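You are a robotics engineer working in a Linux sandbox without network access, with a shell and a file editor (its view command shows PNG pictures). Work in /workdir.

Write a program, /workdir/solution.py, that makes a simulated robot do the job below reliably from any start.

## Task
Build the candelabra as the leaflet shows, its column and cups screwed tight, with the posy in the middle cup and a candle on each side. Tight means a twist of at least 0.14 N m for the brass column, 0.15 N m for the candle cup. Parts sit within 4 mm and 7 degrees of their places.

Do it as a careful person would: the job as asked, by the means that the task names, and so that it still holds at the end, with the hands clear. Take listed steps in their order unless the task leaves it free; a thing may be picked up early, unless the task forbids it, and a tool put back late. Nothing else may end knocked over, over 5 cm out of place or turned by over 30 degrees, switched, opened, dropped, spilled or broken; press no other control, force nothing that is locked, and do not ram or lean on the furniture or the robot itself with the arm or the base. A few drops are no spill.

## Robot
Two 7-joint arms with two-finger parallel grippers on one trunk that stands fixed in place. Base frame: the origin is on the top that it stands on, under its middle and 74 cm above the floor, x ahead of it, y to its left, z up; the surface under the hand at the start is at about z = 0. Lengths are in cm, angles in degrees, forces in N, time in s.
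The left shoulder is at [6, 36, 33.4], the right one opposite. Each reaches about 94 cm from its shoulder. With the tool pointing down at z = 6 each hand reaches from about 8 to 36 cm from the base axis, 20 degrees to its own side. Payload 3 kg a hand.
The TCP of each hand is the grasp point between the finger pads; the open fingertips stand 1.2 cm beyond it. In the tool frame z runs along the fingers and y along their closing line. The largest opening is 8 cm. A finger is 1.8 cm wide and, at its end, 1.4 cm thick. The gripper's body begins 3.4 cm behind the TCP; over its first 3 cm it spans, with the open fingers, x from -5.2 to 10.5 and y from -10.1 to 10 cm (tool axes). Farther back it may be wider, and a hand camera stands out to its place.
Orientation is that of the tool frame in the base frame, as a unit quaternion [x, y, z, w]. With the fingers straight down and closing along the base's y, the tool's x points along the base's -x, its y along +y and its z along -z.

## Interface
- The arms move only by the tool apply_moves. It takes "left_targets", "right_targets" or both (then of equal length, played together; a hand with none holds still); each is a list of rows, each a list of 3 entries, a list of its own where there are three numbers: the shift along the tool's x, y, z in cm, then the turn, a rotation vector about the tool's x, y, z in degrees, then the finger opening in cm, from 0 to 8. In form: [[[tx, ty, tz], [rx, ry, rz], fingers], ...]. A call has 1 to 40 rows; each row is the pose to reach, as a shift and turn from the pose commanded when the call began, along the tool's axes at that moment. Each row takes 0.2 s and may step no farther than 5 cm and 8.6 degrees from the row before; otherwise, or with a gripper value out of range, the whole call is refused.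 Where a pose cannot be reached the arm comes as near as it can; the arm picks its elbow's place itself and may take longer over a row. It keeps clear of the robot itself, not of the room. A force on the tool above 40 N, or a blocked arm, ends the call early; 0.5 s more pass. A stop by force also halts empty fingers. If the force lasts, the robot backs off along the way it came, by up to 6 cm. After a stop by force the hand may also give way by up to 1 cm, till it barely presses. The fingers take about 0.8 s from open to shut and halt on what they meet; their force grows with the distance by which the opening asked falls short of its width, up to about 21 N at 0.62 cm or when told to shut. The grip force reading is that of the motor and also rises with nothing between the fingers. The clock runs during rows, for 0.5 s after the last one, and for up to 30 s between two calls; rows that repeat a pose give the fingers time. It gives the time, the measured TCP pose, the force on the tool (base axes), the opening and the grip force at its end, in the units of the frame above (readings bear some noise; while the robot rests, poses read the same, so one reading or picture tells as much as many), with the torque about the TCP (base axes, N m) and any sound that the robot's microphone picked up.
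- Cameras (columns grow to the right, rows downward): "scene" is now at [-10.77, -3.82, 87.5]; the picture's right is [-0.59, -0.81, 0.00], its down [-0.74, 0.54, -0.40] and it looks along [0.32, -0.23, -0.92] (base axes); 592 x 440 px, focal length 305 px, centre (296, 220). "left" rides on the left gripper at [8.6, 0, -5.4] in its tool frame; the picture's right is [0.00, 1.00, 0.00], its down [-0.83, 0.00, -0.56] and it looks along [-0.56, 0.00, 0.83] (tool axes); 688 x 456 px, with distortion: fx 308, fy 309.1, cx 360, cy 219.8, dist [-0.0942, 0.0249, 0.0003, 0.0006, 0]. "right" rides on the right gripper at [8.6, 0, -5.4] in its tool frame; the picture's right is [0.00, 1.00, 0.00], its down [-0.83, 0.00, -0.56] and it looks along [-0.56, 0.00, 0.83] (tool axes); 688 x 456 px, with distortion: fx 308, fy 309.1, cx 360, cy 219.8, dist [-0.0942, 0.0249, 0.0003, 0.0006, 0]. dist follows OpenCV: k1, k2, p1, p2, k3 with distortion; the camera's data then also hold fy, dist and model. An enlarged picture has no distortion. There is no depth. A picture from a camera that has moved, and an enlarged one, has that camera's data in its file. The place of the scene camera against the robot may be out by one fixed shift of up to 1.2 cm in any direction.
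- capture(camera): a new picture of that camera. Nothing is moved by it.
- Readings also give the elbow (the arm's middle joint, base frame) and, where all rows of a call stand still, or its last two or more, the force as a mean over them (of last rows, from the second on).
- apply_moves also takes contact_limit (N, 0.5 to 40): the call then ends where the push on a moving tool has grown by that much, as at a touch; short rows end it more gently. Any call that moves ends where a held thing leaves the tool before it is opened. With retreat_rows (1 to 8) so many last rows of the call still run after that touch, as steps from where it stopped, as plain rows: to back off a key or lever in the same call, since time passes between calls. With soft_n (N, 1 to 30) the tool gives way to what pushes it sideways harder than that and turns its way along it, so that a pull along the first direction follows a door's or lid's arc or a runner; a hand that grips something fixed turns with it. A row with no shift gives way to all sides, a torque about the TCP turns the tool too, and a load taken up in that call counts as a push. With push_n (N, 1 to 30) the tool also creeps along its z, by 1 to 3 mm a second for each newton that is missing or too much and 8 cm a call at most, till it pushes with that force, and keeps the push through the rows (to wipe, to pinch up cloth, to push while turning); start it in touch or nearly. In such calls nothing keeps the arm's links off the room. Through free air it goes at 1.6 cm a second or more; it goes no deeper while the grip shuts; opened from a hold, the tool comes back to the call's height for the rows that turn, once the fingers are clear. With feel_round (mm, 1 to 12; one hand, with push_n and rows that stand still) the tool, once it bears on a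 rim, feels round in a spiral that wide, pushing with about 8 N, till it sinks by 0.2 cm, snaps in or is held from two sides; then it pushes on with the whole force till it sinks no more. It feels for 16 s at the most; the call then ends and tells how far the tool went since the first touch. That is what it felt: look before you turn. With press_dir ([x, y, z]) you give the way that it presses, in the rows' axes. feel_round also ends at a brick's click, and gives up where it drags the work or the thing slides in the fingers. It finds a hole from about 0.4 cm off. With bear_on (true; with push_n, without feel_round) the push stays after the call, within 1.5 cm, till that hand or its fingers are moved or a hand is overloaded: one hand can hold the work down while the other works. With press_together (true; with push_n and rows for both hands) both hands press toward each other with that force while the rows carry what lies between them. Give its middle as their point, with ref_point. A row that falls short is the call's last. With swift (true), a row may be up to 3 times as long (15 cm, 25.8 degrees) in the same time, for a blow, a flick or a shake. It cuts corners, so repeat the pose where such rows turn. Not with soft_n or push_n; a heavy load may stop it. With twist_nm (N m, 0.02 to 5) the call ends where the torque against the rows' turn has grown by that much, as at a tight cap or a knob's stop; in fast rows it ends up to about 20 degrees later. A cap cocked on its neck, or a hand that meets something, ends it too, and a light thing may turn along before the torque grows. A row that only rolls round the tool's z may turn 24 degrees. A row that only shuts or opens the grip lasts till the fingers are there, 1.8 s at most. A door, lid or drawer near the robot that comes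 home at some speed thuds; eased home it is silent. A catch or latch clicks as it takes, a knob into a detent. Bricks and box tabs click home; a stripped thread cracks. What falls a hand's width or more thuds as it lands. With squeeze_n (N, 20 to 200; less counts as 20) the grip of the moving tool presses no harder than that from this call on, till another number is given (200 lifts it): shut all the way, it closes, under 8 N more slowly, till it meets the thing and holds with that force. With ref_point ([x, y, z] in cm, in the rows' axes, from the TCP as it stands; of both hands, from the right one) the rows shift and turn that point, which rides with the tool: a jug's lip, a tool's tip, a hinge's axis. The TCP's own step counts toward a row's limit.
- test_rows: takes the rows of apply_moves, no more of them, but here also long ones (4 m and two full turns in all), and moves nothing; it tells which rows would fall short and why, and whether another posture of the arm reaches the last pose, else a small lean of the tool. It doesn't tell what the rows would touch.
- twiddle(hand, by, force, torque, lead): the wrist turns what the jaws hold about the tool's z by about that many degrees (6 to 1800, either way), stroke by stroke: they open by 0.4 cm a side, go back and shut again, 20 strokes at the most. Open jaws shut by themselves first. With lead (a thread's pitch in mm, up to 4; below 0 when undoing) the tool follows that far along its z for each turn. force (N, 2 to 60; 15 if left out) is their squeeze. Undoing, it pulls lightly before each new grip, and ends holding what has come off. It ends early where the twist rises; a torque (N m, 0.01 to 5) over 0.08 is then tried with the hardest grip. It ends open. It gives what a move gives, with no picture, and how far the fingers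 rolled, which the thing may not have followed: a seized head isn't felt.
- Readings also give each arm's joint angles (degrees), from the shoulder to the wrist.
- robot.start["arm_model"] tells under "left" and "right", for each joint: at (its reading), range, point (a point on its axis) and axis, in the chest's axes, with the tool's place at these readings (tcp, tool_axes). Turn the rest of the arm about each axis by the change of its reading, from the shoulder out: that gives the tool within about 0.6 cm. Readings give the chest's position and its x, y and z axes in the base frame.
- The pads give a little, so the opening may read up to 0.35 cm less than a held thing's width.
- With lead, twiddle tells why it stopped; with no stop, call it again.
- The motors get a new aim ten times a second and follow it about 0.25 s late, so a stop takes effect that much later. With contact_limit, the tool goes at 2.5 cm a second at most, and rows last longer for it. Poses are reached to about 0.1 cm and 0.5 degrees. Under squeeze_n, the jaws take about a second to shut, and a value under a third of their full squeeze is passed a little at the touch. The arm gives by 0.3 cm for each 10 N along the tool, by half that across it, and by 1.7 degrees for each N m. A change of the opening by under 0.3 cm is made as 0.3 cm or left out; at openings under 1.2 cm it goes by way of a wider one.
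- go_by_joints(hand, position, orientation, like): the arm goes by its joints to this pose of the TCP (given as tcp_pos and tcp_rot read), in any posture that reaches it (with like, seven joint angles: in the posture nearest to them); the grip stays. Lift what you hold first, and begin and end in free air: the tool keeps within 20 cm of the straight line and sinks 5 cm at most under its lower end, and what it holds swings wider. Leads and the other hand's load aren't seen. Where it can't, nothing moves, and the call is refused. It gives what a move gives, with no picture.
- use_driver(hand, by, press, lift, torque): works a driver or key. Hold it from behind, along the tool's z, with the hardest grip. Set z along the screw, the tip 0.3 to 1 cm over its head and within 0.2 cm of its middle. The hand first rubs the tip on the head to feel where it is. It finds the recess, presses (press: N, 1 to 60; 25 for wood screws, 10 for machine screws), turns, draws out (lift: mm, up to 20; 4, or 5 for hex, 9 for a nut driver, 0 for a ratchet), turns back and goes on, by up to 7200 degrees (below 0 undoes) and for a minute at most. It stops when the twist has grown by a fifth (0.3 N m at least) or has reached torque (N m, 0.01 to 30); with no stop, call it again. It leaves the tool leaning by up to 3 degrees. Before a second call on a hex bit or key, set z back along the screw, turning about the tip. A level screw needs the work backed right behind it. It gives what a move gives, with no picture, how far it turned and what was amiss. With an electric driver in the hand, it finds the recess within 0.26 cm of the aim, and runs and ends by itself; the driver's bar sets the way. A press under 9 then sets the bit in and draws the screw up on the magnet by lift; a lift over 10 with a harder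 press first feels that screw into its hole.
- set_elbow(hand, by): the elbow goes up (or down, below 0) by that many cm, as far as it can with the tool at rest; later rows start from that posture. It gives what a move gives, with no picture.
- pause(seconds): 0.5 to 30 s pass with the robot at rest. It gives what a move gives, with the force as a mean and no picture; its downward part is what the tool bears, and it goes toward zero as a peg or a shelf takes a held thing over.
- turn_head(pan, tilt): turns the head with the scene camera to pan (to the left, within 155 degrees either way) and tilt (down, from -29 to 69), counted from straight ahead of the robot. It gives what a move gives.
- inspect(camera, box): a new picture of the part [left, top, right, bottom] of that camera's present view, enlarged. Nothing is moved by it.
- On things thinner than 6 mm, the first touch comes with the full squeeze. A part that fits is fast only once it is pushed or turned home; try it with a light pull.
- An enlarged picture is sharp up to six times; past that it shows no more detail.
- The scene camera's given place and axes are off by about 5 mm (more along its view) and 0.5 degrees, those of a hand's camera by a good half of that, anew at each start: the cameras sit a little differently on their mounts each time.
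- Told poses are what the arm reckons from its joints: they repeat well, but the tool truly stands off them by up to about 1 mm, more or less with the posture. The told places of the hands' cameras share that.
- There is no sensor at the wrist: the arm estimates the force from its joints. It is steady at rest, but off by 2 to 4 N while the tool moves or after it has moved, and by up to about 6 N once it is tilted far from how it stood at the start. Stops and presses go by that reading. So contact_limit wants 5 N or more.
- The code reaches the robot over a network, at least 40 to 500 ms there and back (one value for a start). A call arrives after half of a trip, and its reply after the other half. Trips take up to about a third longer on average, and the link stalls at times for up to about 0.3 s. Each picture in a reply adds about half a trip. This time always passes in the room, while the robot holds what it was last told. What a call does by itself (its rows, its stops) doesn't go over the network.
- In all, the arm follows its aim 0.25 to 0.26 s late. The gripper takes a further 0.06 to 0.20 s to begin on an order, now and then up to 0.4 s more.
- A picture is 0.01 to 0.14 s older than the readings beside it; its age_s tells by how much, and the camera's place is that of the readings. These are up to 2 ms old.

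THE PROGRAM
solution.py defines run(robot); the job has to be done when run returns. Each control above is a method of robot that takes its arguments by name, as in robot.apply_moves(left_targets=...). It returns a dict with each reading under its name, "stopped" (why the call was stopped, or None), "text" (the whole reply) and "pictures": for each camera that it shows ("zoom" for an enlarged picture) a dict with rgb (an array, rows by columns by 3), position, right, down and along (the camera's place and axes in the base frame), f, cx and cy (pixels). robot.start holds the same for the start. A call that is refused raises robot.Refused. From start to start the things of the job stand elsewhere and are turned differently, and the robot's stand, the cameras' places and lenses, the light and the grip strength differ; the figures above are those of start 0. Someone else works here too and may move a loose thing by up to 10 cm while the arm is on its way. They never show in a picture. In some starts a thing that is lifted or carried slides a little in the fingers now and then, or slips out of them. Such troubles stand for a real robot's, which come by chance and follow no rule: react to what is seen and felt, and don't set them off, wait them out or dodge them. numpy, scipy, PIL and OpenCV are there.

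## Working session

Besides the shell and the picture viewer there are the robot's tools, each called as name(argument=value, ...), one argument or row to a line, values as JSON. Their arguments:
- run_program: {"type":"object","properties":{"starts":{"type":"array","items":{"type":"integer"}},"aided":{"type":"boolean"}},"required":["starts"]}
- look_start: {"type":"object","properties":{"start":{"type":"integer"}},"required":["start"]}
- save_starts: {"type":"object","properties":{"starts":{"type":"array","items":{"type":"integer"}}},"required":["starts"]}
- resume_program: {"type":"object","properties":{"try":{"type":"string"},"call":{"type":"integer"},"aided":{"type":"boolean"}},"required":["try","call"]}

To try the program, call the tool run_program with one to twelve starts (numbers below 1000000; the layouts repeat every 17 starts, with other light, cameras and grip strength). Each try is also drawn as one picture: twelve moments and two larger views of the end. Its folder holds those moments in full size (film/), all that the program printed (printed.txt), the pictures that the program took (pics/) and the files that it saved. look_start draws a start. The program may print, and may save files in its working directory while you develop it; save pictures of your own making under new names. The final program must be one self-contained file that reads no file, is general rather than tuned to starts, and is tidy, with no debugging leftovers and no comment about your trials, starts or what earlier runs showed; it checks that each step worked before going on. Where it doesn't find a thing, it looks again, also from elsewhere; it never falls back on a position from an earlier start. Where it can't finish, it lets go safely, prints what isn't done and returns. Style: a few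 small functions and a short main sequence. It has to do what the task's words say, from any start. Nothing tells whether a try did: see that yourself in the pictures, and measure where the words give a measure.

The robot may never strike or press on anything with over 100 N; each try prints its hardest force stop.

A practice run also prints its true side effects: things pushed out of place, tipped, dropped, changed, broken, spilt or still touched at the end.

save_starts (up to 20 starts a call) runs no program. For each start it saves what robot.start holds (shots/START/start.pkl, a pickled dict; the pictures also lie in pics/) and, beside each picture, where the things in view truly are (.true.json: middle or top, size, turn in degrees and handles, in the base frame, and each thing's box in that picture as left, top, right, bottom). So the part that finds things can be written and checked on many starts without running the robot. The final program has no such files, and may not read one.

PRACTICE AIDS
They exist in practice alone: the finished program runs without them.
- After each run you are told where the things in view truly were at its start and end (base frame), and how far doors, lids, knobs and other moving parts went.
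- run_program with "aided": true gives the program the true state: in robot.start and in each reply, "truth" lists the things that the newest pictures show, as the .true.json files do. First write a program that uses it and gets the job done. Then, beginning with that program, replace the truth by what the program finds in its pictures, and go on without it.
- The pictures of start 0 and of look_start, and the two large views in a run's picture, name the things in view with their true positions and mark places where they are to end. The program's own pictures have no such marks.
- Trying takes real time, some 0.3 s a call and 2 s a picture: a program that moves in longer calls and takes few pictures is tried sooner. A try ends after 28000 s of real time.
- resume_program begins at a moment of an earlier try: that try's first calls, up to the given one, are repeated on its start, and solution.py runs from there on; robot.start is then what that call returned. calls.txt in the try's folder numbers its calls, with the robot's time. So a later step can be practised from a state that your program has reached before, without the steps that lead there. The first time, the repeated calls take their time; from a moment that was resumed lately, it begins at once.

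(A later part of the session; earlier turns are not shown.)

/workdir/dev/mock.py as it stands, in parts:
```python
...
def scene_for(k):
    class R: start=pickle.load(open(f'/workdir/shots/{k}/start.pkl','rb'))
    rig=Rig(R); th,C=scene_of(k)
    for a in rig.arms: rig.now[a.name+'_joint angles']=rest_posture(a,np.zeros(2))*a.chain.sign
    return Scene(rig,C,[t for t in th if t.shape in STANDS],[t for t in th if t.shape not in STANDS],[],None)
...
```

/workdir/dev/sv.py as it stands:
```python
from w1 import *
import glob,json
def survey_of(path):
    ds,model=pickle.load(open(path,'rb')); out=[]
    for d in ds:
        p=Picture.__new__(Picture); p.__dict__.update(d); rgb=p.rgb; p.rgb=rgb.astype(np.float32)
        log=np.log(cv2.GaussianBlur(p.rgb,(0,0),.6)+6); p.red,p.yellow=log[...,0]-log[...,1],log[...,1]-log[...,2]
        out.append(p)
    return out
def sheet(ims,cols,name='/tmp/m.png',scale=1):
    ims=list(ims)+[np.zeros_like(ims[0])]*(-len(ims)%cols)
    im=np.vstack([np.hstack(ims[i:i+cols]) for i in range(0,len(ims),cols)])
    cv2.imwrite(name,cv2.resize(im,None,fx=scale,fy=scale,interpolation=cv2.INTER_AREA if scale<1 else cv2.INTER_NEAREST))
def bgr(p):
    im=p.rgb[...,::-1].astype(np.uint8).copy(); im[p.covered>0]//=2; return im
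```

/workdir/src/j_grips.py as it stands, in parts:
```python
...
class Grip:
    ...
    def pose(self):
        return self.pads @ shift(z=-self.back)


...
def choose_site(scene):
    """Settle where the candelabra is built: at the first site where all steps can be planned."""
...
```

```bash
cd /workdir && cat src/f_plan.py src/g_look.py src/i_scene.py
```

```text
# ---------------------------------------------------------------- planning

MAST = np.array([(-0.4, 0, z, 2.2) for z in range(11, 80, 2)] + [(-6, 0, 88, 11)])
MAST_FOOT = lathe([(5.2, 0), (5.2, 3.5), (4.4, 3.6), (4.4, 5.5), (2.8, 5.6), (2.8, 8.7)]) + [
    block(18.6, 4.5, 2)[0] + (-1.8, 0, 8.7)]


def base_balls(arm):
    """Balls that fill the arm's base, with the berth that the robot keeps from it."""
    return np.array([(0, 0, 3, 9.8), (0, 0, 7, 9.8), (0, 0, 11.5, 9.8), (-8, -3, 2, 7.5), (-8, 3, 2, 7.5),
                     (0, 0, 19, 7.0), (0, 0, 26, 7.2), (0, 0, 33.4, 9.0)]) + np.r_[arm.chain.shoulder[:2], 0, 0]


def arm_balls(arm, q):
    """Balls that fill the arm and its hand in the posture q."""
    hand = hand_balls(arm.gap)
    shoulder = carry(shift(*arm.chain.shoulder) @ turn('z', q[0]), np.array([(0, -6.5, 0), (0, 6.5, 0)]))
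    return np.vstack([np.column_stack([arm.chain.balls(q), Chain.RADII + 1]), base_balls(arm),
                      np.column_stack([shoulder, [8.0, 8.0]]),
                      np.column_stack([carry(arm.chain.frames(q)[2], hand[:, :3]), hand[:, 3]])])


def rest_posture(arm, spot):
    """A high posture in which the arm, with its wide shoulder, is out of the way of work at the spot."""
    away = spot[:2] - arm.chain.shoulder[:2]
    swung = 90 if norm(away) > 34 else (arm.side * bearing(away) + 20) % 180 - 20
    return np.array([arm.side * min(swung, 140), -38, 0, 135, 0, 92, -45.0])


def gap_to(balls, middles, radii):
    """The gap between each of the balls (middles, radii) and the nearest of the given ones."""
    square = (middles ** 2).sum(-1)[..., None] - 2 * middles @ balls[:, :3].T + (balls[:, :3] ** 2).sum(1)
    return (np.sqrt(np.maximum(square, 0)) - balls[:, 3]).min(-1) - radii


def least(costs, groups, count):
    """The indices of the so many least costs in each group."""
    order = np.lexsort([costs, groups])
    return order[np.arange(len(order)) - np.searchsorted(groups[order], groups[order]) < count]


@dataclass(eq=False)
class Plan:
    cost: float
    option: int
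    poses: np.ndarray
    joints: np.ndarray
    opening: float
    steadying: tuple = None  # the cup that the other hand is to hold, and that hand's plan


class Space:
    """What one arm has to keep clear of. Ease is clearance in units of the least that each piece needs."""

    def __init__(self, arm, obstacles, opening=None, load=None, margin=0.0, other=None):
        self.arm, self.chain = arm, arm.chain
        self.tree = cKDTree(obstacles, balanced_tree=False, compact_nodes=True)
        self.opening = arm.gap if opening is None else opening
        self.balls = hand_balls(self.opening)
        self.need = np.interp(-self.balls[:, 2], [1, 3, 6, 15], [0.12, 0.3, 0.45, 1.0]) + margin
        if load is not None:
            load = thinned(load, 1.2)
            self.balls = np.vstack([self.balls, np.column_stack([load, np.full(len(load), 0.3)])])
            self.need = np.r_[self.need, np.full(len(load), 0.2 + margin)]
        self.robot = np.vstack([MAST, arm_balls(arm.other, arm.other.joints if other is None else other)])
        self.base, self.margin = base_balls(arm) - (0, 0, 0, 0.9), margin

    def room(self, middles, radii):
        nearest = self.tree.query(middles, eps=0.02, distance_upper_bound=12)[0]
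        return np.minimum(nearest, middles[..., 2]) - radii

    def hand_ease(self, poses):
        middles, radii = carry(poses, self.balls[:, :3]), self.balls[:, 3]
        body = gap_to(np.vstack([self.robot, self.base]), middles, radii) / (1.0 + self.margin)
        return np.minimum(self.room(middles, radii) / self.need, body).min(-1)

    def link_ease(self, q):
        middles, radii = self.chain.balls(q), Chain.RADII
        own = gap_to(self.base, middles[..., 5:, :], radii[5:]).min(-1)
        others = np.minimum(self.room(middles[..., 4:, :], radii[4:]).min(-1),
                            gap_to(self.robot, middles, radii).min(-1))
        return np.minimum(own / 1.0, others / (1.3 + self.margin))

    def ease(self, q):
        return np.minimum(self.hand_ease(self.chain.frames(q)[2]), self.link_ease(q))

    def strain(self, q):
        """How awkward postures are: near their limits, stretched, with the wrist turned over or the elbow low."""
        near = (np.array([1, 1, 1, 1, 1, 1, 0.7]) * 6 / (self.chain.slack(q) + 2)).sum(1)
        elbow = self.chain.balls(q)[:, 2:4, 2].mean(1)
        return near + 2 * ramp(-q[:, 3], -55, -30) + 2 * ramp(-q[:, 5], -5, 20) + 2 * ramp(-elbow, -58, -20)

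    def plans(self, options, costs=0.0, groups=None):
        """For each group of options the best that can be done. An option is a row of tool poses joined by straight
        moves, the tightest one first. Gives {group: Plan}."""
        groups = np.zeros(len(options), int) if groups is None else groups
        ease = self.hand_ease(options[:, 0])
        ease[ease >= 1] = self.hand_ease(options[ease >= 1]).min(1)
        costs = costs + 2.5 / np.clip(ease, 0.5, 8)
        clear = np.flatnonzero(ease >= 1)
        index, q = self.chain.solve(options[clear, 0], 8.0)
        if not len(q):
            return {}
        index = clear[index]
        cost = costs[index] + self.strain(q) + 0.001 * abs(q - self.arm.joints).sum(1)
        cost += 3.0 / np.clip(self.link_ease(q), 0.05, 5)
        best = least(cost, index, 4)
        best = best[least(cost[best], groups[index[best]], max(16, 200 // (groups.max() + 1)))]
        index, cost, path, good = index[best], cost[best], [q[best]], np.ones(len(best), bool)
        for step in range(1, options.shape[1]):
            q, miss = self.chain.follow(path[-1], options[index, step])
            good &= (miss < 0.1) & (abs(q - path[-1]).max(1) < 60)
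            cost += 0.7 * self.strain(q) / (options.shape[1] - 1)
            path.append(q)
        path = np.stack(path, 1)
        good &= self.link_ease(path).min(1) >= 1
        return {groups[index[k]]: Plan(cost[k], index[k], options[index[k]], path[k], self.opening)
                for k in np.argsort(-cost) if good[k]}

    def raised(self, q, by):
        for _ in range(3):
            q = self.chain.follow(q[None], (shift(z=by / 3) @ self.chain.frames(q)[2])[None])[0][0]
        return q

    def route(self, start, goal):
        """Postures from start to goal between which the joints can go straight."""
        ends = np.minimum(self.ease(np.array([start, goal])) - 0.03, 1.0)

        def clear(way):
            legs = [np.linspace(a, b, 2 + int(abs(b - a).max() / 3)) for a, b in zip(way, way[1:])]
            q = np.vstack(legs)
            tool = self.chain.frames(q)[2][:, :3, 3]
            need = np.minimum(ends[0] + norm(tool - tool[0]) / 15, ends[1] + norm(tool - tool[-1]) / 15).clip(None, 1)
            return (self.ease(q[::4]) >= need[::4]).all() and (self.ease(q) >= need).all()

        starts, goals = ([[q]] + [[q, self.raised(q, by)] for by in (8, 16, 26)] for q in (start, goal))
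        pairs = sorted(itertools.product(range(4), repeat=2), key=sum)
        for i, j in pairs:
            if clear(starts[i] + goals[j][::-1]):
                return starts[i] + goals[j][::-1]
        random = np.random.default_rng(0)
        for attempt in range(400):
            i, j = pairs[random.integers(len(pairs))]
            via = (starts[i][-1] + goals[j][-1]) / 2 + random.normal(0, 12 + attempt / 12, 7)
            way = starts[i] + [via.clip(self.chain.low + 4, self.chain.high - 4)] + goals[j][::-1]
            if clear(way):
                return way
        raise Failed('no clear way for the arm')

    def hop(self, goal):
        """Go straight by the joints, in pieces short enough for the arm to keep to the posture asked."""
        start = self.arm.joints
        count = math.ceil((abs(goal - start) / [45, 35, 45, 45, 50, 50, 85]).max())
        for q in np.linspace(start, goal, count + 1)[1:]:
            try:
                stop = self.arm.swing(q)
            except Failed:
                trace('refused', self.arm.joints.round(), q.round(), self.chain.frames(q)[2][:3, 3].round(1))
                stop = self.arm.through(self.chain.frames(np.linspace(self.arm.joints, q, 40))[2][1:])
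            if stop:
                raise Failed(f'stopped on the way: {stop}')

    def go(self, goal):
        """Bring the arm to the posture along a clear route."""
        for q in self.route(self.arm.joints, goal)[1:]:
            self.hop(q)


# ---------------------------------------------------------------- finding things

def lattice(*axes):
    return np.stack(np.meshgrid(*axes, indexing='ij'), -1).reshape(-1, len(axes))


HEADINGS = np.arange(0, 360, 15.0)
FIXTURES = np.vstack([filled(MAST_FOOT), lattice([68.0], np.arange(-90, 90, 2), np.arange(20, 90, 2)),
                      lattice(np.arange(-30, 70, 2), [-88.0, 88.0], np.arange(0, 90, 2))])
UNSEEN = np.vstack([lattice(np.arange(-20, 70, 2), np.arange(-90, 90, 2), [28.0]), FIXTURES])
LOOKOUTS = [(56, 18, 20), (33, 4, 0), (14, 15, 0), (37, 36, 0), (18, 60, 0)]  # x, y, tilt toward the robot


def hide_robot(picture, rig, arm):
    """Mark the pixels in which the arms and the mast may show."""
    own = np.column_stack([arm.chain.balls(arm.joints), Chain.RADII])
    balls = np.vstack([MAST, own, arm_balls(arm.other, arm.other.joints)[:10]]
                      + [base_balls(a) - (0, 0, 0, 1.5) for a in rig.arms])
    rows, columns = picture.covered.shape
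    rays = unit(picture.ray(lattice(np.arange(0, rows, 4), np.arange(0, columns, 4))[:, ::-1] + 1.5))
    middles = balls[:, :3] - picture.pose[:3, 3]
    along = rays @ middles.T
    hit = ((along > balls[:, 3]) & ((middles ** 2).sum(1) - along ** 2 < balls[:, 3] ** 2)).any(1)
    picture.paint([piece for piece in MAST_FOOT if picture.depth(piece).min() > 1], picture.covered)
    picture.covered |= np.kron(hit.reshape(-(-rows // 4), -1), np.ones((4, 4), np.uint8))[:rows, :columns]


def rest(arm, obstacles, spot=np.zeros(2)):
    q = rest_posture(arm, spot)
    if abs(q - arm.joints).max() > 22:
        Space(arm, obstacles, margin=1.5).go(q)


def overview(rig, height):
    """Pictures straight down on the whole work top from both hands."""
    pictures = []
    for arm in rig.arms:
        rest(arm.other, UNSEEN)
        for x, y, tilt in LOOKOUTS:
            space = Space(arm, UNSEEN, margin=1.0)
            poses = shift(x, arm.side * y, height) @ turn('y', tilt) @ tool_down(HEADINGS, 30) @ shift(*-MOUNT[:3, 3])
            plans = space.plans(poses[:, None], 1.5 * abs(np.sin(np.radians(HEADINGS))))
            if plans:
                space.go(plans[0].joints[0])
                pictures.append(arm.picture())
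                hide_robot(pictures[-1], rig, arm)
                pictures[-1].truth = rig.now.get('truth')  # DEV
    return pictures


# ---------------------------------------------------------------- the work top

LEVELS = {FOOT: 0.0, COLUMN: BOSS_Z, BRANCH: BOSS_Z + COLUMN.height - PEG}
LEVELS[DISH] = LEVELS[BRANCH] + SEAT_Z
LEVELS[CUP] = LEVELS[DISH] + 0.25
LEVELS[CANDLE] = LEVELS[POSY] = LEVELS[CUP] + CUP_FLOOR
LEFT, MIDDLE, RIGHT = -ARM_X, 0.0, ARM_X
STEPS = [(FOOT, MIDDLE), (COLUMN, MIDDLE), (BRANCH, MIDDLE), (DISH, MIDDLE), (DISH, LEFT), (DISH, RIGHT),
         (CUP, LEFT), (CUP, RIGHT), (CUP, MIDDLE), (POSY, MIDDLE), (CANDLE, LEFT), (CANDLE, RIGHT)]


@dataclass(eq=False)
class Scene:
    """What is known of the top. site: the candelabra's place, with x along the branch; built: its steps so far."""
    rig: Rig
    clutter: np.ndarray = None
    stands: list = ()
    loose: list = ()
    built: list = ()
    site: np.ndarray = None

    def place(self, step):
        return Thing(step[0], self.site @ shift(step[1], 0, LEVELS[step[0]]))

    @property
    def due(self):
        return [step for step in STEPS if step not in self.built]

    @property
    def things(self):
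        return [*self.stands, *self.loose, *map(self.place, self.built)]

    def obstacles(self, without=None):
        return np.vstack([FIXTURES, self.clutter] + [thing.cloud for thing in self.things if thing is not without])


def find_site(scene, hulls, pictures):
    """Find anew where the foot stands and how the branch is turned."""
    foot, quality = refine(FOOT, scene.site, pictures, [0.3, 0.3, 0, 0, 0, 0], reach=0.9)
    if quality < 0.35:
        foot = next(iter(find([FOOT], hulls, pictures, scene.stands)), Thing(FOOT, foot)).pose
    scene.site = shift(*foot[:2, 3]) @ turn('z', bearing(scene.site[:, 0]))
    if (BRANCH, MIDDLE) in scene.built:
        sites = scene.site @ turn('z', np.arange(-90, 90, 2))
        scene.site = max(sites, key=lambda site: colour_share(Thing(BRANCH, site @ shift(z=LEVELS[BRANCH])), pictures))


def survey(scene, height=50):
    """Look over the whole top and note where everything is."""
    pictures = overview(scene.rig, height)
    hulls = colour_hulls(pictures)
    scene.stands, scene.loose = find(STANDS, hulls, pictures, []), []
    if scene.built:
        find_site(scene, hulls, pictures)
    wanted = [shape for shape, _ in scene.due]
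    for shape in dict.fromkeys(KIT):
        scene.loose += find([shape] * wanted.count(shape), hulls, pictures, scene.things)
    scene.clutter = clutter_in(pictures, scene.things)
    trace('survey', scene.rig.now['t'], [(t.shape.name, *t.middle.round(1).tolist(), round(t.tilt)) for t in scene.loose])
```

```bash
cd /workdir && cat src/j_grips.py
```

```text
# ---------------------------------------------------------------- choosing grips, ways and the site

@dataclass(eq=False)
class Grip:
    pads: np.ndarray  # the tool's pose in the part's frame, were it not drawn back
    back: float
    width: float
    cost: float = 0.0
    fits: bool = False  # whether the part can be put in its place with it

    @property
    def pose(self):
        return self.pads @ shift(z=-self.back)


def grips(z, width, leans, back=0.0, cost=0.0, fits=False, spin=0):
    """Grips across the part's axis at the height z, with the fingers leaning either way from that axis."""
    return [Grip(shift(z=z) @ tool_down(spin, lean), back, width, cost + back + abs(lean) / 90, fits)
            for lean in sorted({*leans, *np.negative(leans)})]


GRIPS = {
    FOOT: grips(3.25, 3.0, [0, 10], fits=True),
    COLUMN: grips(6.0, 2.6, [0], fits=True) + grips(5.9, 2.6, [20, 60, 75, 90, 110], 0.2)
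    + grips(5.9, 2.6, [42, 52], 0.5) + grips(2.8, 2.6, [65, 90, 120], 0.4, 1.0),
    BRANCH: grips(4.3, 1.8, [0, 15], fits=True) + grips(5.95, 2.4, [0, 20, 50, 65, 80, 95], 0.5, 0.5, True, 90)
    + grips(2.5, 2.5, [60, 75, 90, 105, 120], 0.2, 1.0, spin=90),
    DISH: grips(1.0, 5.2, [0, 15], fits=True) + grips(0.9, 5.2, [0, 25, 35, 45], 0.55, 0.3, True)
    + grips(0.6, 5.2, [135, 145], 0.6),
    CUP: grips(2.5, 2.9, [0], fits=True) + grips(2.3, 2.9, [15, 70, 90, 110], 0.2)
    + grips(2.3, 2.9, [30, 42, 52], 0.55) + grips(1.9, 2.9, [135, 160], 0.5),
    CANDLE: grips(9.6, 2.1, [0, 20, 40], fits=True) + grips(7.5, 2.1, [60, 75, 90, 110], 0.4, 0.3, True),
    POSY: grips(3.9, 2.1, [62, 75, 85, 95], 0.4, fits=True) + grips(3.5, 2.1, [52, 115], 0.55, 1.0),
}
STEADYING = grips(2.4, 2.9, [45, 60, 75, 90], 0.3)  # round an outer cup
ROLLS = {COLUMN: 45, DISH: 30, CUP: 45}  # how far a part is turned either way over its place
HOVER, RISE, SPARE = 6.0, 4.0, 1.2


def keys_for(scene, grips):
    return list(itertools.product(scene.rig.arms, grips))


def spun(thing):
    """The poses in which the thing looks as it does now."""
    return thing.pose @ turn('z', HEADINGS if thing.shape.round else [0, 180])


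def round_grips(tools, rise):
    """The poses that go with each grip: itself, half drawn back, drawn back and raised."""
    return [tools, tools @ shift(z=-HOVER / 2), tools @ shift(z=-HOVER), shift(z=rise) @ tools]


def ways(keys, poses, obstacles, rise, roll=0, other=None):
    """How a part can be taken from one of the poses or left there: {(arm, grip): Plan} for the keys that work.

    roll: how far the part has to turn either way. other: the other arm's posture, if it is not at rest.
    """
    found = {}
    for arm, width in dict.fromkeys((arm, grip.width) for arm, grip in keys):
        some = [grip for user, grip in keys if user is arm and grip.width == width]
        parts, held = np.tile(poses, (len(some), 1, 1)), np.repeat([grip.pose for grip in some], len(poses), 0)
        path = round_grips(parts @ held, rise)
        path += [parts @ turn('z', share * roll) @ held for share in (0.5, 1, 0.5, 0, -0.5, -1) if roll]
        posture = rest_posture(arm.other, poses[0, :3, 3]) if other is None else other
        plans = Space(arm, obstacles, width + SPARE, other=posture).plans(
            np.stack(path, 1), 4 * abs(path[0][:, 2, 1]), np.arange(len(parts)) // len(poses))
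        found.update({(arm, some[group]): plan for group, plan in plans.items()})
    return found


def tight_ways(scene, thing, arm, rise, skew):
    """Fingertip grips, varied at random toward the most room. They meet the thing askew by up to so many degrees."""
    some, back = GRIPS[thing.shape], 0.65
    space = Space(arm, scene.obstacles(), max(grip.width for grip in some) + 0.7 + skew / 13, margin=-0.06,
                  other=rest_posture(arm.other, thing.middle))
    which, u = np.repeat(np.arange(len(some)), 100), RANDOM.uniform(-1, 1, (100 * len(some), 4))
    for spread in (0.4, 0.25, 0.15, 0.08, 0.04):
        spin = 200 * u[:, 0] if thing.shape.round else 180 * (u[:, 0] > 0)
        pads = np.array([grip.pads for grip in some])[which] @ turn('y', 12 * u[:, 1]) @ shift(0.25 * u[:, 2])
        tools = thing.pose @ turn('z', spin) @ pads
        tools[:, :3, :3] = (turn('z', skew * u[:, 3]) @ tools)[:, :3, :3]
        options = np.stack(round_grips(tools @ shift(z=-back), rise), 1)
        ease = space.hand_ease(options[:, 0])
        ease[ease > 0] = space.hand_ease(options[ease > 0]).min(1)
        best = least(-ease, which, 5)
        groups, which, u = which[best], np.repeat(which[best], 8), np.repeat(u[best], 8, 0)
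        u = (u + RANDOM.normal(0, spread, u.shape) * [0.15, 1, 1, 1] * (np.arange(len(u)) % 8 > 0)[:, None]).clip(-1, 1)
    return {(arm, Grip(pads[best[plan.option]], back, some[group].width)): plan
            for group, plan in space.plans(options[best], 0.0, groups).items()}


def ways_out(scene, thing):
    """The ways to take a loose thing; the plain ones if there are any."""
    rise = 2.8 if thing.shape in (BRANCH, CANDLE, POSY) and thing.tilt < 30 else 0.7
    found = ways(keys_for(scene, GRIPS[thing.shape]), spun(thing), scene.obstacles(), rise)
    for skew in (0, 15, 30) if 45 < thing.tilt < 135 else (0,):
        found = found or {key: plan for arm in scene.rig.arms
                          for key, plan in tight_ways(scene, thing, arm, rise, skew).items()}
    return found


def ways_in(scene, step, obstacles):
    """The ways to put a part in its place. For the middle cup, the other hand has to steady the branch."""
    shape, place = step[0], scene.place(step)
    keys = keys_for(scene, [grip for grip in GRIPS[shape] if grip.fits])
    poses = spun(place)
    if step != (CUP, MIDDLE):
        return ways(keys, poses, obstacles, RISE, ROLLS.get(shape, 0))
    found, spins = {}, turn('z', np.r_[-45:46:15, 135:226:15])
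    for cup in (scene.place((CUP, LEFT)), scene.place((CUP, RIGHT))):
        for (helper, _), hold in ways(keys_for(scene, STEADYING), cup.pose @ spins, obstacles, 0.5).items():
            mine = [key for key in keys if key[0] is helper.other]
            for key, plan in ways(mine, poses, obstacles, RISE, ROLLS[CUP], other=hold.joints[0]).items():
                plan.cost, plan.steadying = plan.cost + hold.cost, (cup, hold)
                found[key] = min(plan, found.get(key, plan), key=lambda p: p.cost)
    return found


def open_spots(obstacles, count):
    """Spots on the bare top with the most room round them."""
    spots = lattice(np.arange(10, 44, 1.5), np.arange(-66, 66, 1.5))
    low = cKDTree(obstacles[:, :2]).query(spots)[0]
    tall = cKDTree(obstacles[obstacles[:, 2] > 5, :2]).query(spots)[0]
    score = np.minimum(low, 8) + 0.5 * np.minimum(tall, norm(abs(spots) - [6, 36]) - 10).clip(None, 14)
    score -= 0.03 * norm(spots - [26, 0])
    for _ in range(count):
        spot = spots[np.argmax(score)]
        score[norm(spots - spot) < 8] = -np.inf
        yield spot


def stations(shape, obstacles, upright):
    """Places where the shape can be put down for a new grip, each as the poses that lead to the same rest."""
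    tree = cKDTree(obstacles[:, :2])
    for spot in open_spots(obstacles, 6):
        if upright:
            slants = [turn('y', slant) for slant in ((0, 12, -12) if shape is CUP else (0,))]
            options = [np.vstack([shift(*spot) @ turn('z', HEADINGS) @ slant @ shape.rested(0) for slant in slants])]
        else:
            laid = [Thing(shape, shift(*spot) @ turn('z', way) @ shape.rested(shape.lying)) for way in range(0, 360, 45)]
            options = map(spun, laid)
        for poses in options:
            if tree.query(carry(poses[0], shape.cloud[::3])[:, :2])[0].min() > 1.0:
                yield shift(z=0.3) @ poses


@dataclass(eq=False)
class Move:
    cost: float
    thing: Thing
    arm: Arm
    grip: Grip
    take: Plan
    leave: Plan
    step: tuple = None  # none if the thing is only put down for a new grip


def moves(thing, here, there, step=None):
    """The moves between two places, given the ways at each."""
    return [Move(plan.cost + there[key].cost + key[1].cost, thing, *key, plan, there[key], step)
            for key, plan in here.items() if key in there]


def cheapest(options):
    return min(options, key=lambda option: option.cost)


def regrip(scene, thing, here, there):
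    """A move to a station from which the thing can go to its place, or else to one with more ways than it has."""
    shape, obstacles, found, roomy = thing.shape, scene.obstacles(thing), [], []
    for upright in [True] * (shape in (COLUMN, CUP, DISH)) + [False] * (shape is not FOOT):
        for poses in stations(shape, obstacles, upright):
            first = moves(thing, here, ways(list(here), poses, obstacles, 2.0))
            onward = ways(keys_for(scene, GRIPS[shape]), shift(z=-0.3) @ poses, obstacles, 1.0) if first else {}
            if moves(thing, onward, there):
                found.append(cheapest(first))
                found[-1].cost += cheapest(moves(thing, onward, there)).cost
            elif first and not upright:
                roomy.append(cheapest(first))
                roomy[-1].cost -= 0.3 * len(onward)
            if len(found) > 2 or len(roomy) > 12:
                break
        if found:
            return found
    return roomy


def next_move(scene):
    """The best move toward the next step; the candles may go before the posy."""
    for step in scene.due[:2 if scene.due[0][0] is POSY else 1]:
        things = [thing for thing in scene.loose if thing.shape is step[0]]
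        there = ways_in(scene, step, scene.obstacles(things[0] if len(things) == 1 else None))
        heres = {thing: ways_out(scene, thing) for thing in things if there}
        options = [move for thing, here in heres.items() for move in moves(thing, here, there, step)]
        for thing, here in heres.items():
            options = options or (regrip(scene, thing, here, there) if here else [])
        if options:
            return cheapest(options)
    name = scene.due[0][0].name
    raise Failed(f'no way to bring a {name} to its place' if things else f'no {name} is seen')


def promising_sites(scene, foot):
    """Places and headings for the candelabra, the roomiest first; the foot is best left where it stands."""
    obstacles = scene.obstacles(foot)
    spots = lattice(np.arange(10, 44, 1.5), np.arange(-48, 48, 1.5))
    bare = (cKDTree(obstacles[:, :2]).query(spots)[0] > 6.2) & (norm(spots - foot.middle[:2]) > 3)
    spots = np.vstack([foot.middle[:2], spots[bare]])
    sites = np.array([shift(*spot) @ turn('z', HEADINGS[:12]) for spot in spots]).reshape(-1, 4, 4)
    studs = carry(sites, np.array([(x, 0, 0) for x in (MIDDLE, LEFT, RIGHT)]))[..., :2]
    tall = np.minimum(cKDTree(np.vstack([obstacles[obstacles[:, 2] > 16, :2], [(1.5, 0)]])).query(studs)[0],
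                      norm(abs(studs) - [6, 36]) - 10)
    score = tall.min(1).clip(None, 13) + 0.15 * tall.clip(None, 22).sum(1) + 3 * (np.arange(len(sites)) < 12)
    for thing in scene.loose:
        if thing.shape not in (FOOT, COLUMN, BRANCH):
            score += 0.3 * norm(studs - thing.middle[:2]).min(1).clip(None, 15)
    for _ in range(8):
        best = np.argmax(score)
        yield sites[best]
        score -= 2 * (norm(studs - studs[best]).max(1) < 6)
        score[best] = -np.inf


def rehearse(scene):
    """How many steps can be planned from the scene on."""
    while scene.due:
        try:
            move = next_move(scene)
        except Failed as why:
            trace('   rehearsal:', why)
            break
        scene.loose = [thing for thing in scene.loose if thing is not move.thing]
        scene.built = [*scene.built, move.step or next(step for step in scene.due if step[0] is move.thing.shape)]
    return len(scene.built)


def choose_site(scene):
    """Settle where the candelabra is built: at the first site where all steps can be planned."""
    foot = next((thing for thing in scene.loose if thing.shape is FOOT), None)
    if foot is None:
        raise Failed('no foot is seen')
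    tried = []
    for site in promising_sites(scene, foot):
        stays = norm(site[:2, 3] - foot.middle[:2]) < 0.1
        loose = [thing for thing in scene.loose if not (stays and thing is foot)]
        trial = replace(scene, site=site, loose=loose, built=STEPS[:int(stays)])
        tried.append((rehearse(replace(trial)), -len(tried), trial))
        trace('site', site[:2, 3].round(1), round(bearing(site[:, 0])), 'stays' * int(stays), tried[-1][0])
        if tried[-1][0] > len(scene.loose) - 1:
            break
    best = max(tried)[2]
    scene.site, scene.loose, scene.built = best.site, best.loose, best.built
```

```bash
cd /workdir && cat src/h_find.py; cat dev/mock.py; cat /tmp/e.py; cat dev/ex.py
```

```text
CELL = 0.4
FINE = (np.arange(-6, 54, CELL), np.arange(-76, 76, CELL), np.arange(CELL / 2, 13, CELL))
COARSE = (np.arange(-4, 70.0), np.arange(-86, 87.0), np.arange(0.5, 28))


def looks_through(pictures, maps, grid):
    """For each picture: its map at every cell of the grid, and whether it shows the cell."""
    cells = lattice(*grid).astype(np.float32).reshape(len(grid[0]), -1, 3)
    for picture, image in zip(pictures, maps):
        u = np.stack([picture.project(slab) for slab in cells]).astype(np.float32)
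        size = [len(axis) for axis in grid]
        yield sample(image, u).reshape(*size, -1), picture.shows(u).reshape(size)


def colour_hulls(pictures):
    """For each colour: how far the pictures agree that a cell of the fine grid has it."""
    colours = ['brass', 'wax', 'tape', 'wood', 'flower']
    maps = (np.dstack([picture.likeness(colour) for colour in colours]) for picture in pictures)
    total, count = 0, 0.01
    for values, shown in looks_through(pictures, maps, FINE):
        total, count = total + values * shown[..., None], count + shown.astype(np.float32)
    return {colour: (total[..., k] / np.maximum(count, 1.3)) ** 2 for k, colour in enumerate(colours)}


def cell_of(points):
    index = np.round((points - [axis[0] for axis in FINE]) / CELL).astype(int)
    return tuple(np.moveaxis(index.clip(0, [len(axis) - 1 for axis in FINE]), -1, 0))


def guesses(shape, rest, hulls, count):
    """The poses of one kind of rest that best match the hull of the shape's colour: (score, pose)."""
    random, hull, pose = np.random.default_rng(0), hulls[shape.colour], shape.rested(*rest)
    body = carry(pose, shape.cloud)
    box = random.uniform(body.min(0) - 1.2, body.max(0) + 1.2, (8000, 3))
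    beside = cKDTree(body[:, :2]).query(box[:, :2])[0] > 0.45
    shell = box[beside & (cKDTree(body).query(box)[0] < 1.1) & (box[:, 2] > rest[1] + 0.2)]
    heart = body[np.argmin(norm(body - body.mean(0)))]
    strong = np.argwhere(hull[:, :, cell_of(heart)[2]] > 0.3)
    spots = np.column_stack([FINE[0][strong[:, 0]], FINE[1][strong[:, 1]], np.zeros(len(strong))])
    spots = thinned(spots, 0.8 if len(spots) > 4000 else CELL / 2)
    upright = rest[0] % 180 == 0
    yaws = [0.0] if upright and shape.round else np.arange(0, 180 if upright else 360, 10 if shape.round else 4)
    turned = turn('z', yaws) @ shift(-heart[0], -heart[1])

    def mean(volume, points):
        points = random.permutation(points)[:100]
        return np.array([volume[cell_of(spots[:, None] + carry(T, points))].mean(1) for T in turned])

    score = mean(hull, body) - mean(hull, shell)
    if shape is POSY:
        score *= 1 + 0.7 * mean(hulls['tape'], carry(pose, shape.body))
    found = []
    while len(found) < count and score.size and score.max() > 0.25:
        i, k = np.unravel_index(np.argmax(score), score.shape)
        found.append((score[i, k], shift(*spots[k]) @ turned[i] @ pose))
        score[:, norm(spots - spots[k]) < max(2, np.ptp(body[:, 0]) / 3)] = 0
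    return found


def colour_share(thing, pictures):
    """The share of the thing's outline, in the pictures, that is filled with its colour."""
    points = carry(thing.pose, thing.shape.body[::7])
    values = [lookup(picture.likeness(thing.shape.colour), u)[picture.shows(u)]
              for picture in pictures for u in [picture.project(points)]]
    return np.concatenate(values + [[0.0]]).mean()


def unlikely(thing, rest, known):
    """A forfeit for a rest that doesn't agree with what lies under the thing, or that is rare."""
    under = [other.shape.height for other in known
             if other.shape in STANDS and norm(other.cloud[:, :2] - thing.middle[:2]).min() < 0.4]
    agrees = 0 < rest[1] <= under[0] + 0.85 if under else rest[1] == 0
    return 0.2 * (not agrees) + 0.08 * (rest[0] == 180) + 0.2 * (thing.shape is DISH and rest[1] == 0.8)


def candidates(shape, count, hulls, pictures, known):
    """Things of the shape that may be there, fitted to the pictures: (merit, thing)."""
    rough = [(score - unlikely(Thing(shape, pose), rest, known), pose)
             for rest in shape.rests for score, pose in guesses(shape, rest, hulls, count + 3)]
    for score, pose in sorted(rough, key=lambda guess: -guess[0])[:3 + 3 * count]:
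        pose, quality = refine(shape, pose, pictures, [0.3, 0.3, 0.05, 0, 0, 3], reach=0.9)
        yield 0.7 * quality * colour_share(Thing(shape, pose), pictures) + 0.6 * score, Thing(shape, pose)


def find(wanted, hulls, pictures, known):
    """The wanted shapes, as far as they are seen clear of the known things."""
    fitted = [fit for shape in dict.fromkeys(wanted)
              for fit in candidates(shape, wanted.count(shape), hulls, pictures, known)]
    found, wanted = [], list(wanted)
    for merit, thing in sorted(fitted, key=lambda fit: -fit[0]):
        thing.merit = merit  # DEV
        ALL.append(thing)  # DEV
        rivals = [other.cloud for other in known + found if other.shape.colour == thing.shape.colour]
        shared = rivals and np.mean(cKDTree(np.vstack(rivals)).query(thing.cloud[::5])[0] < 0.5) > 0.2
        if merit > 0.55 and thing.shape in wanted and not shared:
            found.append(thing)
            wanted.remove(thing.shape)
            hulls[thing.shape.colour][cell_of(thing.cloud)] = 0
    return found


def unexplained(picture, things):
    """The pixels that show neither the work top, the floor behind the robot, nor one of the things."""
    plain = picture.likeness('table')
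    for thing in things:
        inside = cv2.dilate(picture.paint(thing.pieces), np.ones((7, 7))) > 0
        own = 1.0 if thing.shape is POSY else 1 - picture.likeness('flower')
        plain = np.maximum(plain, inside * own)
    behind = picture.on_level(lattice(*map(np.arange, plain.shape))[:, ::-1], 0)[:, 0] < -4
    return cv2.medianBlur(((plain < 0.4) & ~behind.reshape(plain.shape)).astype(np.uint8), 5).astype(np.float32)


def clutter_in(pictures, things):
    """Points of whatever else stands on the top: the cells that no picture sees through."""
    free, views = False, 0
    for values, shown in looks_through(pictures, (unexplained(picture, things) for picture in pictures), COARSE):
        free, views = free | shown & (values[..., 0] < 0.5), views + shown
    cells = lattice(*COARSE)
    apart = cKDTree(np.vstack([thing.cloud for thing in things])).query(cells, distance_upper_bound=2)[0] > 1.2
    apart &= (norm(cells[:, :2] - [2, 0]) > 8) & (norm(abs(cells[:, :2]) - [6, 36]) > 13)
    solid = ~free & apart.reshape(free.shape) & (COARSE[2] < ceiling(~free[..., 0] & (views[..., 0] > 0))[..., None])
    solid[..., 0] &= ndimage.binary_opening(solid[..., 0] & (views[..., 0] > 0), np.ones((2, 2)))
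    for level in range(1, solid.shape[2]):
        below = solid[..., level - 1]
        solid[..., level] &= (views[..., level] > 2) | below | ndimage.binary_dilation(below) & (views[..., level] > 0)
    lumps = ndimage.label(solid)[0]
    solid &= np.bincount(lumps.ravel())[lumps] > 8
    solid = np.maximum.accumulate(solid[..., ::-1], axis=2)[..., ::-1]
    return cells[(solid & ~ndimage.binary_erosion(solid)).ravel()]


def ceiling(footprints):
    """How high things can be: only the wide leaflets are tall, and they lean back from their front edges."""
    wide = ndimage.binary_opening(footprints, np.ones((15, 15)))
    front = ndimage.minimum_filter1d(np.where(wide.any(0), wide.argmax(0), 99), 7)
    behind = np.arange(len(wide))[:, None] - front
    return np.where(behind < -6, 19, 2 * behind + 1.5)


ALL = []  # DEV
from svs import *
import time,sys
def scene_for(k):
    class R: start=pickle.load(open(f'/workdir/shots/{k}/start.pkl','rb'))
    rig=Rig(R); th,C=scene_of(k)
    for a in rig.arms: rig.now[a.name+'_joint angles']=rest_posture(a,np.zeros(2))*a.chain.sign
    return Scene(rig,C,[t for t in th if t.shape in STANDS],[t for t in th if t.shape not in STANDS],[],None)
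def gname(g): 
    return '(lean %.0f z%.1f)'%(np.degrees(np.arctan2(g.pose[2,0],-g.pose[2,2])),g.pose[2,3])
from mock import *
ORD=[FOOT,COLUMN,BRANCH,DISH,CUP,POSY,CANDLE]
for a in sys.argv[1:]:
    k,n=a.split(':'); sc=scene_for(int(k))
    for th in sc.loose:
        if n in th.shape.name:
            t=time.time(); W=ways_out(sc,th)
            best=sorted(W.items(),key=lambda kv:kv[1].cost)[:2]
            print(k,th.shape.name,th.middle.round(1),len(W),'%.0fs'%(time.time()-t),[(a.name,gname(g),round(p.cost,1),p.opening) for (a,g),p in best])
from core import *
np.set_printoptions(precision=2,suppress=True,linewidth=170)
def show(a,tag=''):
    print(tag,'t',a.rig.now['t'],a.pose[:3,3],'F',a.reading('wrist_force'),'T',a.reading('ft_torque'),'gap',a.gap,a.reading('grasp_force'),'j7',a.joints[6],a.rig.now.get('stopped') or '')
def extra(r):
    ks=('tcp_pos','tcp_rot','wrist_force','ft_torque','finger_gap','grasp_force','joint angles','elbow','chest','head pan','t:','joints allow')
    s=' | '.join(l for l in r['text'].split('\n') if not any(k in l.split(':')[0]+':' for k in ks))
    if s: print('   >',s)
def truth(rig,name): return [(t['centre'],t['yaw'],t['tilt']) for t in rig.now.get('truth',[]) if name in t['name']]
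def best(a,T,near=0.002):
    i,Q=a.chain.solve(T[None],2.0)
    if not len(Q): raise Failed('no ik')
    c=(1/(a.chain.slack(Q)+2)).sum(1)*8-a.chain.balls(Q)[:,2:4,2].mean(1)*.03+near*abs(Q-a.joints).sum(1)+(Q[:,5]<-5)
    return Q[c.argmin()]
def go(a,T):
    q=best(a,T); a.swing(q); return q
def draw(pic,shape,pose,name):
    im=pic.rgb[...,::-1].astype(np.uint8).copy(); im[pic.covered>0]//=2
    p,n=edges_of(shape,pose,pic)
    for u in pic.project(p): cv2.circle(im,tuple(int(v) for v in u*16),16,(255,0,255),-1,cv2.LINE_AA,4)
    if name: cv2.imwrite(name,im)
    return im
def around(shape,pose,m=.4): 
    c=carry(pose,shape.cloud); return np.vstack([c+m,c-m])
FLIP=turn('x',180)
def inhand(a,shape,guess,name=None):
    T=a.pose; p=a.picture(around(shape,T@guess,.6))
    P,q=refine(shape,T@guess,[p],[.15,.01,.15,.1,2,0],axes=T); G=inv(T)@P
    print(' inhand',shape.name,between(guess,G),G[:3,3],'q %.2f'%q); draw(p,shape,P,name); return G
def locate(a,shape,guess,spread=(.2,.2,.1,0,0,0),name=None,pts=None,hide=None):
    p=a.picture(around(shape,guess,.8) if pts is None else pts)
    if hide is not None: p.paint([carry(a.pose@hide[1],x) for x in hide[0].pieces],p.covered)
    P,q=refine(shape,guess,[p],spread); print(' locate',shape.name,P[:3,3],between(guess,P)[3:],'q %.2f'%q); draw(p,shape,P,name); return P
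def goj7(a,T,j7):
    "tool turned about its z so that joint 7 stands near j7"
    q=best(a,T); q[6]=j7; a.swing(q)
def room13():
    g=lambda *r:np.array(np.meshgrid(*r)).reshape(3,-1).T
    leaf=np.array([(44.8+z*.5,y,z) for y in np.arange(-22,21.) for z in np.arange(0,27.)])
    return np.vstack([leaf,g(np.arange(22,38.),np.arange(44,56.),[3,10,17]),g([31,37.7],[-20.3,-19.1],np.arange(14.))])
def reach(a,poses,obst,load=None,opening=None,costs=0.):
    "go to last pose of best option; returns option"
    sp=Space(a,obst,opening); pl=sp.plans(poses,costs)
    if not pl: raise Failed('no plan')
    c,i,path=pl[0]; Space(a,obst,opening,load,1.5).go(path[-1]); print('plan %.2f'%c,path[0].round(),path[-1].round(),'at',a.joints.round()); return poses[i]
def above(T,*hs): return np.stack([T]+[shift(z=h)@T for h in hs],-3)
YAWS=np.arange(0,360,10.)
import pickle
def resume(robot,s=13):
    old=pickle.load(open(f'/workdir/shots/{s}/start.pkl','rb'))
    for k,v in old['pictures'].items(): robot.start['pictures'].setdefault(k,v)
    rig=Rig(robot)
    for a in rig.arms: a.opening=8. if a.gap>7.5 else (0. if a.reading('grasp_force')>10 else a.gap)
    return rig
```

View /workdir/start0/pics/000_scene.png

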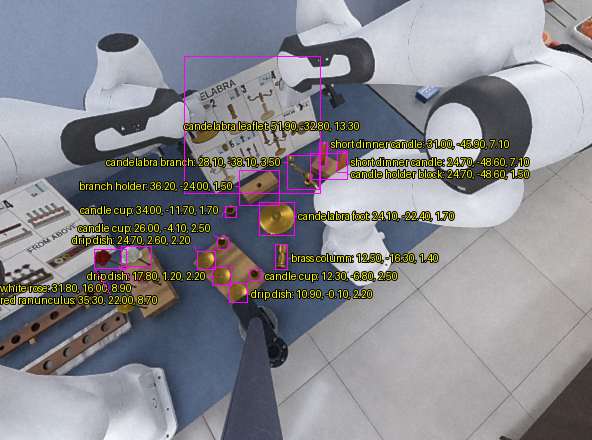

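```bash
cd /workdir && python3 - <<'E'
import re
p='src/j_grips.py'; s=open(p).read()
s=s.replace("""    rise = 2.8 if thing.shape in (BRANCH, CANDLE, POSY) and thing.tilt < 30 else 0.7
""","""    rise = 2.8 if thing.shape in (BRANCH, CANDLE) and thing.tilt < 30 and thing.pose[2, 3] > 0.4 else 0.7
""")
open(p,'w').write(s)
E
grep -l WALLS dev/*.py; sed -i 's/WALLS/FIXTURES/g' dev/svs.py dev/sv.py dev/dtest.py 2>/dev/null; ./build; cat dev/svs.py; ./py /tmp/e.py 7:posy
cat > /tmp/f.py <<'E'
from mock import *
for k in map(int,sys.argv[1:]):
    sc=scene_for(k); t=time.time(); print('== layout',k,flush=True)
    choose_site(sc); print('   -> %.0fs'%(time.time()-t),flush=True)
E
(./py /tmp/f.py 0 2 4 6 8 10 12 14 16 > /tmp/f0.txt 2>&1 &) ; timeout 560 ./py /tmp/f.py 1 3 5 7 9 11 13 15 > /tmp/f1.txt 2>&1; cat /tmp/f0.txt /tmp/f1.txt
```

```text
from sv import *
PATHS={int(p.split('start')[1].split('/')[0])%17:p for p in sorted(glob.glob('/workdir/runs/02[5678]_start*/survey.pkl'))}
def truth_of(k):
    "all things of layout k, merged over the survey's pictures"
    out=[]
    for p in survey_of(PATHS[k]):
        for t in p.truth or []:
            if not any(t['name']==o['name'] and norm(np.subtract(t['centre'],o['centre']))<.5 for o in out): out.append(t)
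    return out
def balanced(k):
    ps=survey_of(PATHS[k]) if k in PATHS else survey_of(k)
    for p in ps:
        T=p.pose@inv(MOUNT)
        u=p.project(carry(T,np.array([(0.9,s*y,z) for s in(-1,1) for y,z in zip(np.linspace(5.25,5.9,20),np.linspace(-.8,-3,20))])))
        p.red=p.red-np.median(lookup(p.red,u)); p.yellow=p.yellow-np.median(lookup(p.yellow,u))
    return ps
NAMES={'candelabra foot':FOOT,'candelabra branch':BRANCH,'drip dish':DISH,'short dinner candle':CANDLE,'taped posy':POSY,'brass column':COLUMN,'candle cup':CUP}
SH={s.name:s for s in KIT+STANDS}
def scene_of(k):
    th,C=pickle.load(open(f'/workdir/dev/scene{k}.pkl','rb')); return [Thing(SH[n],shift(z=POSY.rested(78)[2,3]-P[2,3])@P if n=='posy' and P[2,2]<.9 else P) for n,P in th],C
JET=cv2.applyColorMap(np.arange(256,dtype=np.uint8)[None],cv2.COLORMAP_JET)[0].tolist()
def topmap(things,C,sc=4,extra=()):
    im=np.zeros((80*sc,180*sc,3),np.uint8)
    for pts,r in [(C,sc//2)]+[(t.cloud,1) for t in things]:
        for p in pts[np.argsort(pts[:,2])]:
            c=JET[int(min(255,30+p[2]*8))]; u=(int((90-p[1])*sc),int((72-p[0])*sc))
            cv2.rectangle(im,(u[0]-r,u[1]-r),(u[0]+r-1,u[1]+r-1),c,-1)
    for x,y,r in [(0,0,4.6),(6,36,10),(6,-36,10)]+list(extra): cv2.circle(im,(int((90-y)*sc),int((72-x)*sc)),int(r*sc),(255,255,255),1)
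    return im
7 posy [  5.8 -13.1   4.7] 6 2s [('right', '(lean 64 z4.2)', np.float64(3.9), 2.8), ('right', '(lean 65 z4.2)', np.float64(3.9), 2.8)]
== layout 0
   rehearsal: no way to bring a cup to its place
site [ 24.  -22.5] 135 stays 6
   rehearsal: no way to bring a cup to its place
site [ 24.  -22.5] 120 stays 6
site [43.  3.] 75  12
   -> 99s
== layout 2
   rehearsal: no way to bring a cup to its place
site [ 43. -36.] 15  8
site [ 34. -12.] 150  12
   -> 92s
== layout 4
   rehearsal: no way to bring a cup to its place
site [ 23.5 -21. ] 135  7
   rehearsal: no way to bring a cup to its place
site [ 10.  -13.5] 0  6
   rehearsal: no way to bring a cup to its place
site [ 14.5 -15. ] 150  6
   rehearsal: no way to bring a cup to its place
site [14.5 -6. ] 105  6
   rehearsal: no way to bring a cup to its place
site [ 23.5 -21. ] 120  6
   rehearsal: no way to bring a cup to its place
site [ 17.5 -19.5] 135  6
   rehearsal: no way to bring a cup to its place
site [ 14.5 -12. ] 120  6
site [ 38.5 -25.5] 75  12
   -> 261s
== layout 6
   rehearsal: no way to bring a cup to its place
site [12.3  6.7] 135 stays 7
site [ 35.5 -18. ] 105  12
   -> 68s
== layout 8
== layout 1
   rehearsal: no way to bring a cup to its place
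site [ 29.5 -45. ] 45  6
   rehearsal: no way to bring a cup to its place
site [ 29.5 -40.5] 60  6
   rehearsal: no way to bring a cup to its place
site [ 26.5 -45. ] 75  6
   rehearsal: no way to bring a column to its place
site [10.  9.] 120  1
   rehearsal: no way to bring a cup to its place
site [10.  16.5] 30  6
   rehearsal: no way to bring a cup to its place
site [ 28.  -34.5] 105  6
   rehearsal: no way to bring a cup to its place
site [11.5  9. ] 90  7
   rehearsal: no way to bring a cup to its place
site [ 29.5 -45. ] 30  6
   -> 197s
== layout 3
site [23.5 -7.5] 15  12
   -> 52s
== layout 5
   rehearsal: no way to bring a cup to its place
site [ 40. -33.] 0  6
site [23.5 -4.5] 15  12
   -> 71s
== layout 7
site [24.2  0.3] 165 stays 12
   -> 82s
== layout 9
site [23.1 10.1] 0 stays 12
   -> 51s
== layout 11
site [26.5  3. ] 135  12
   -> 78s
== layout 13
```

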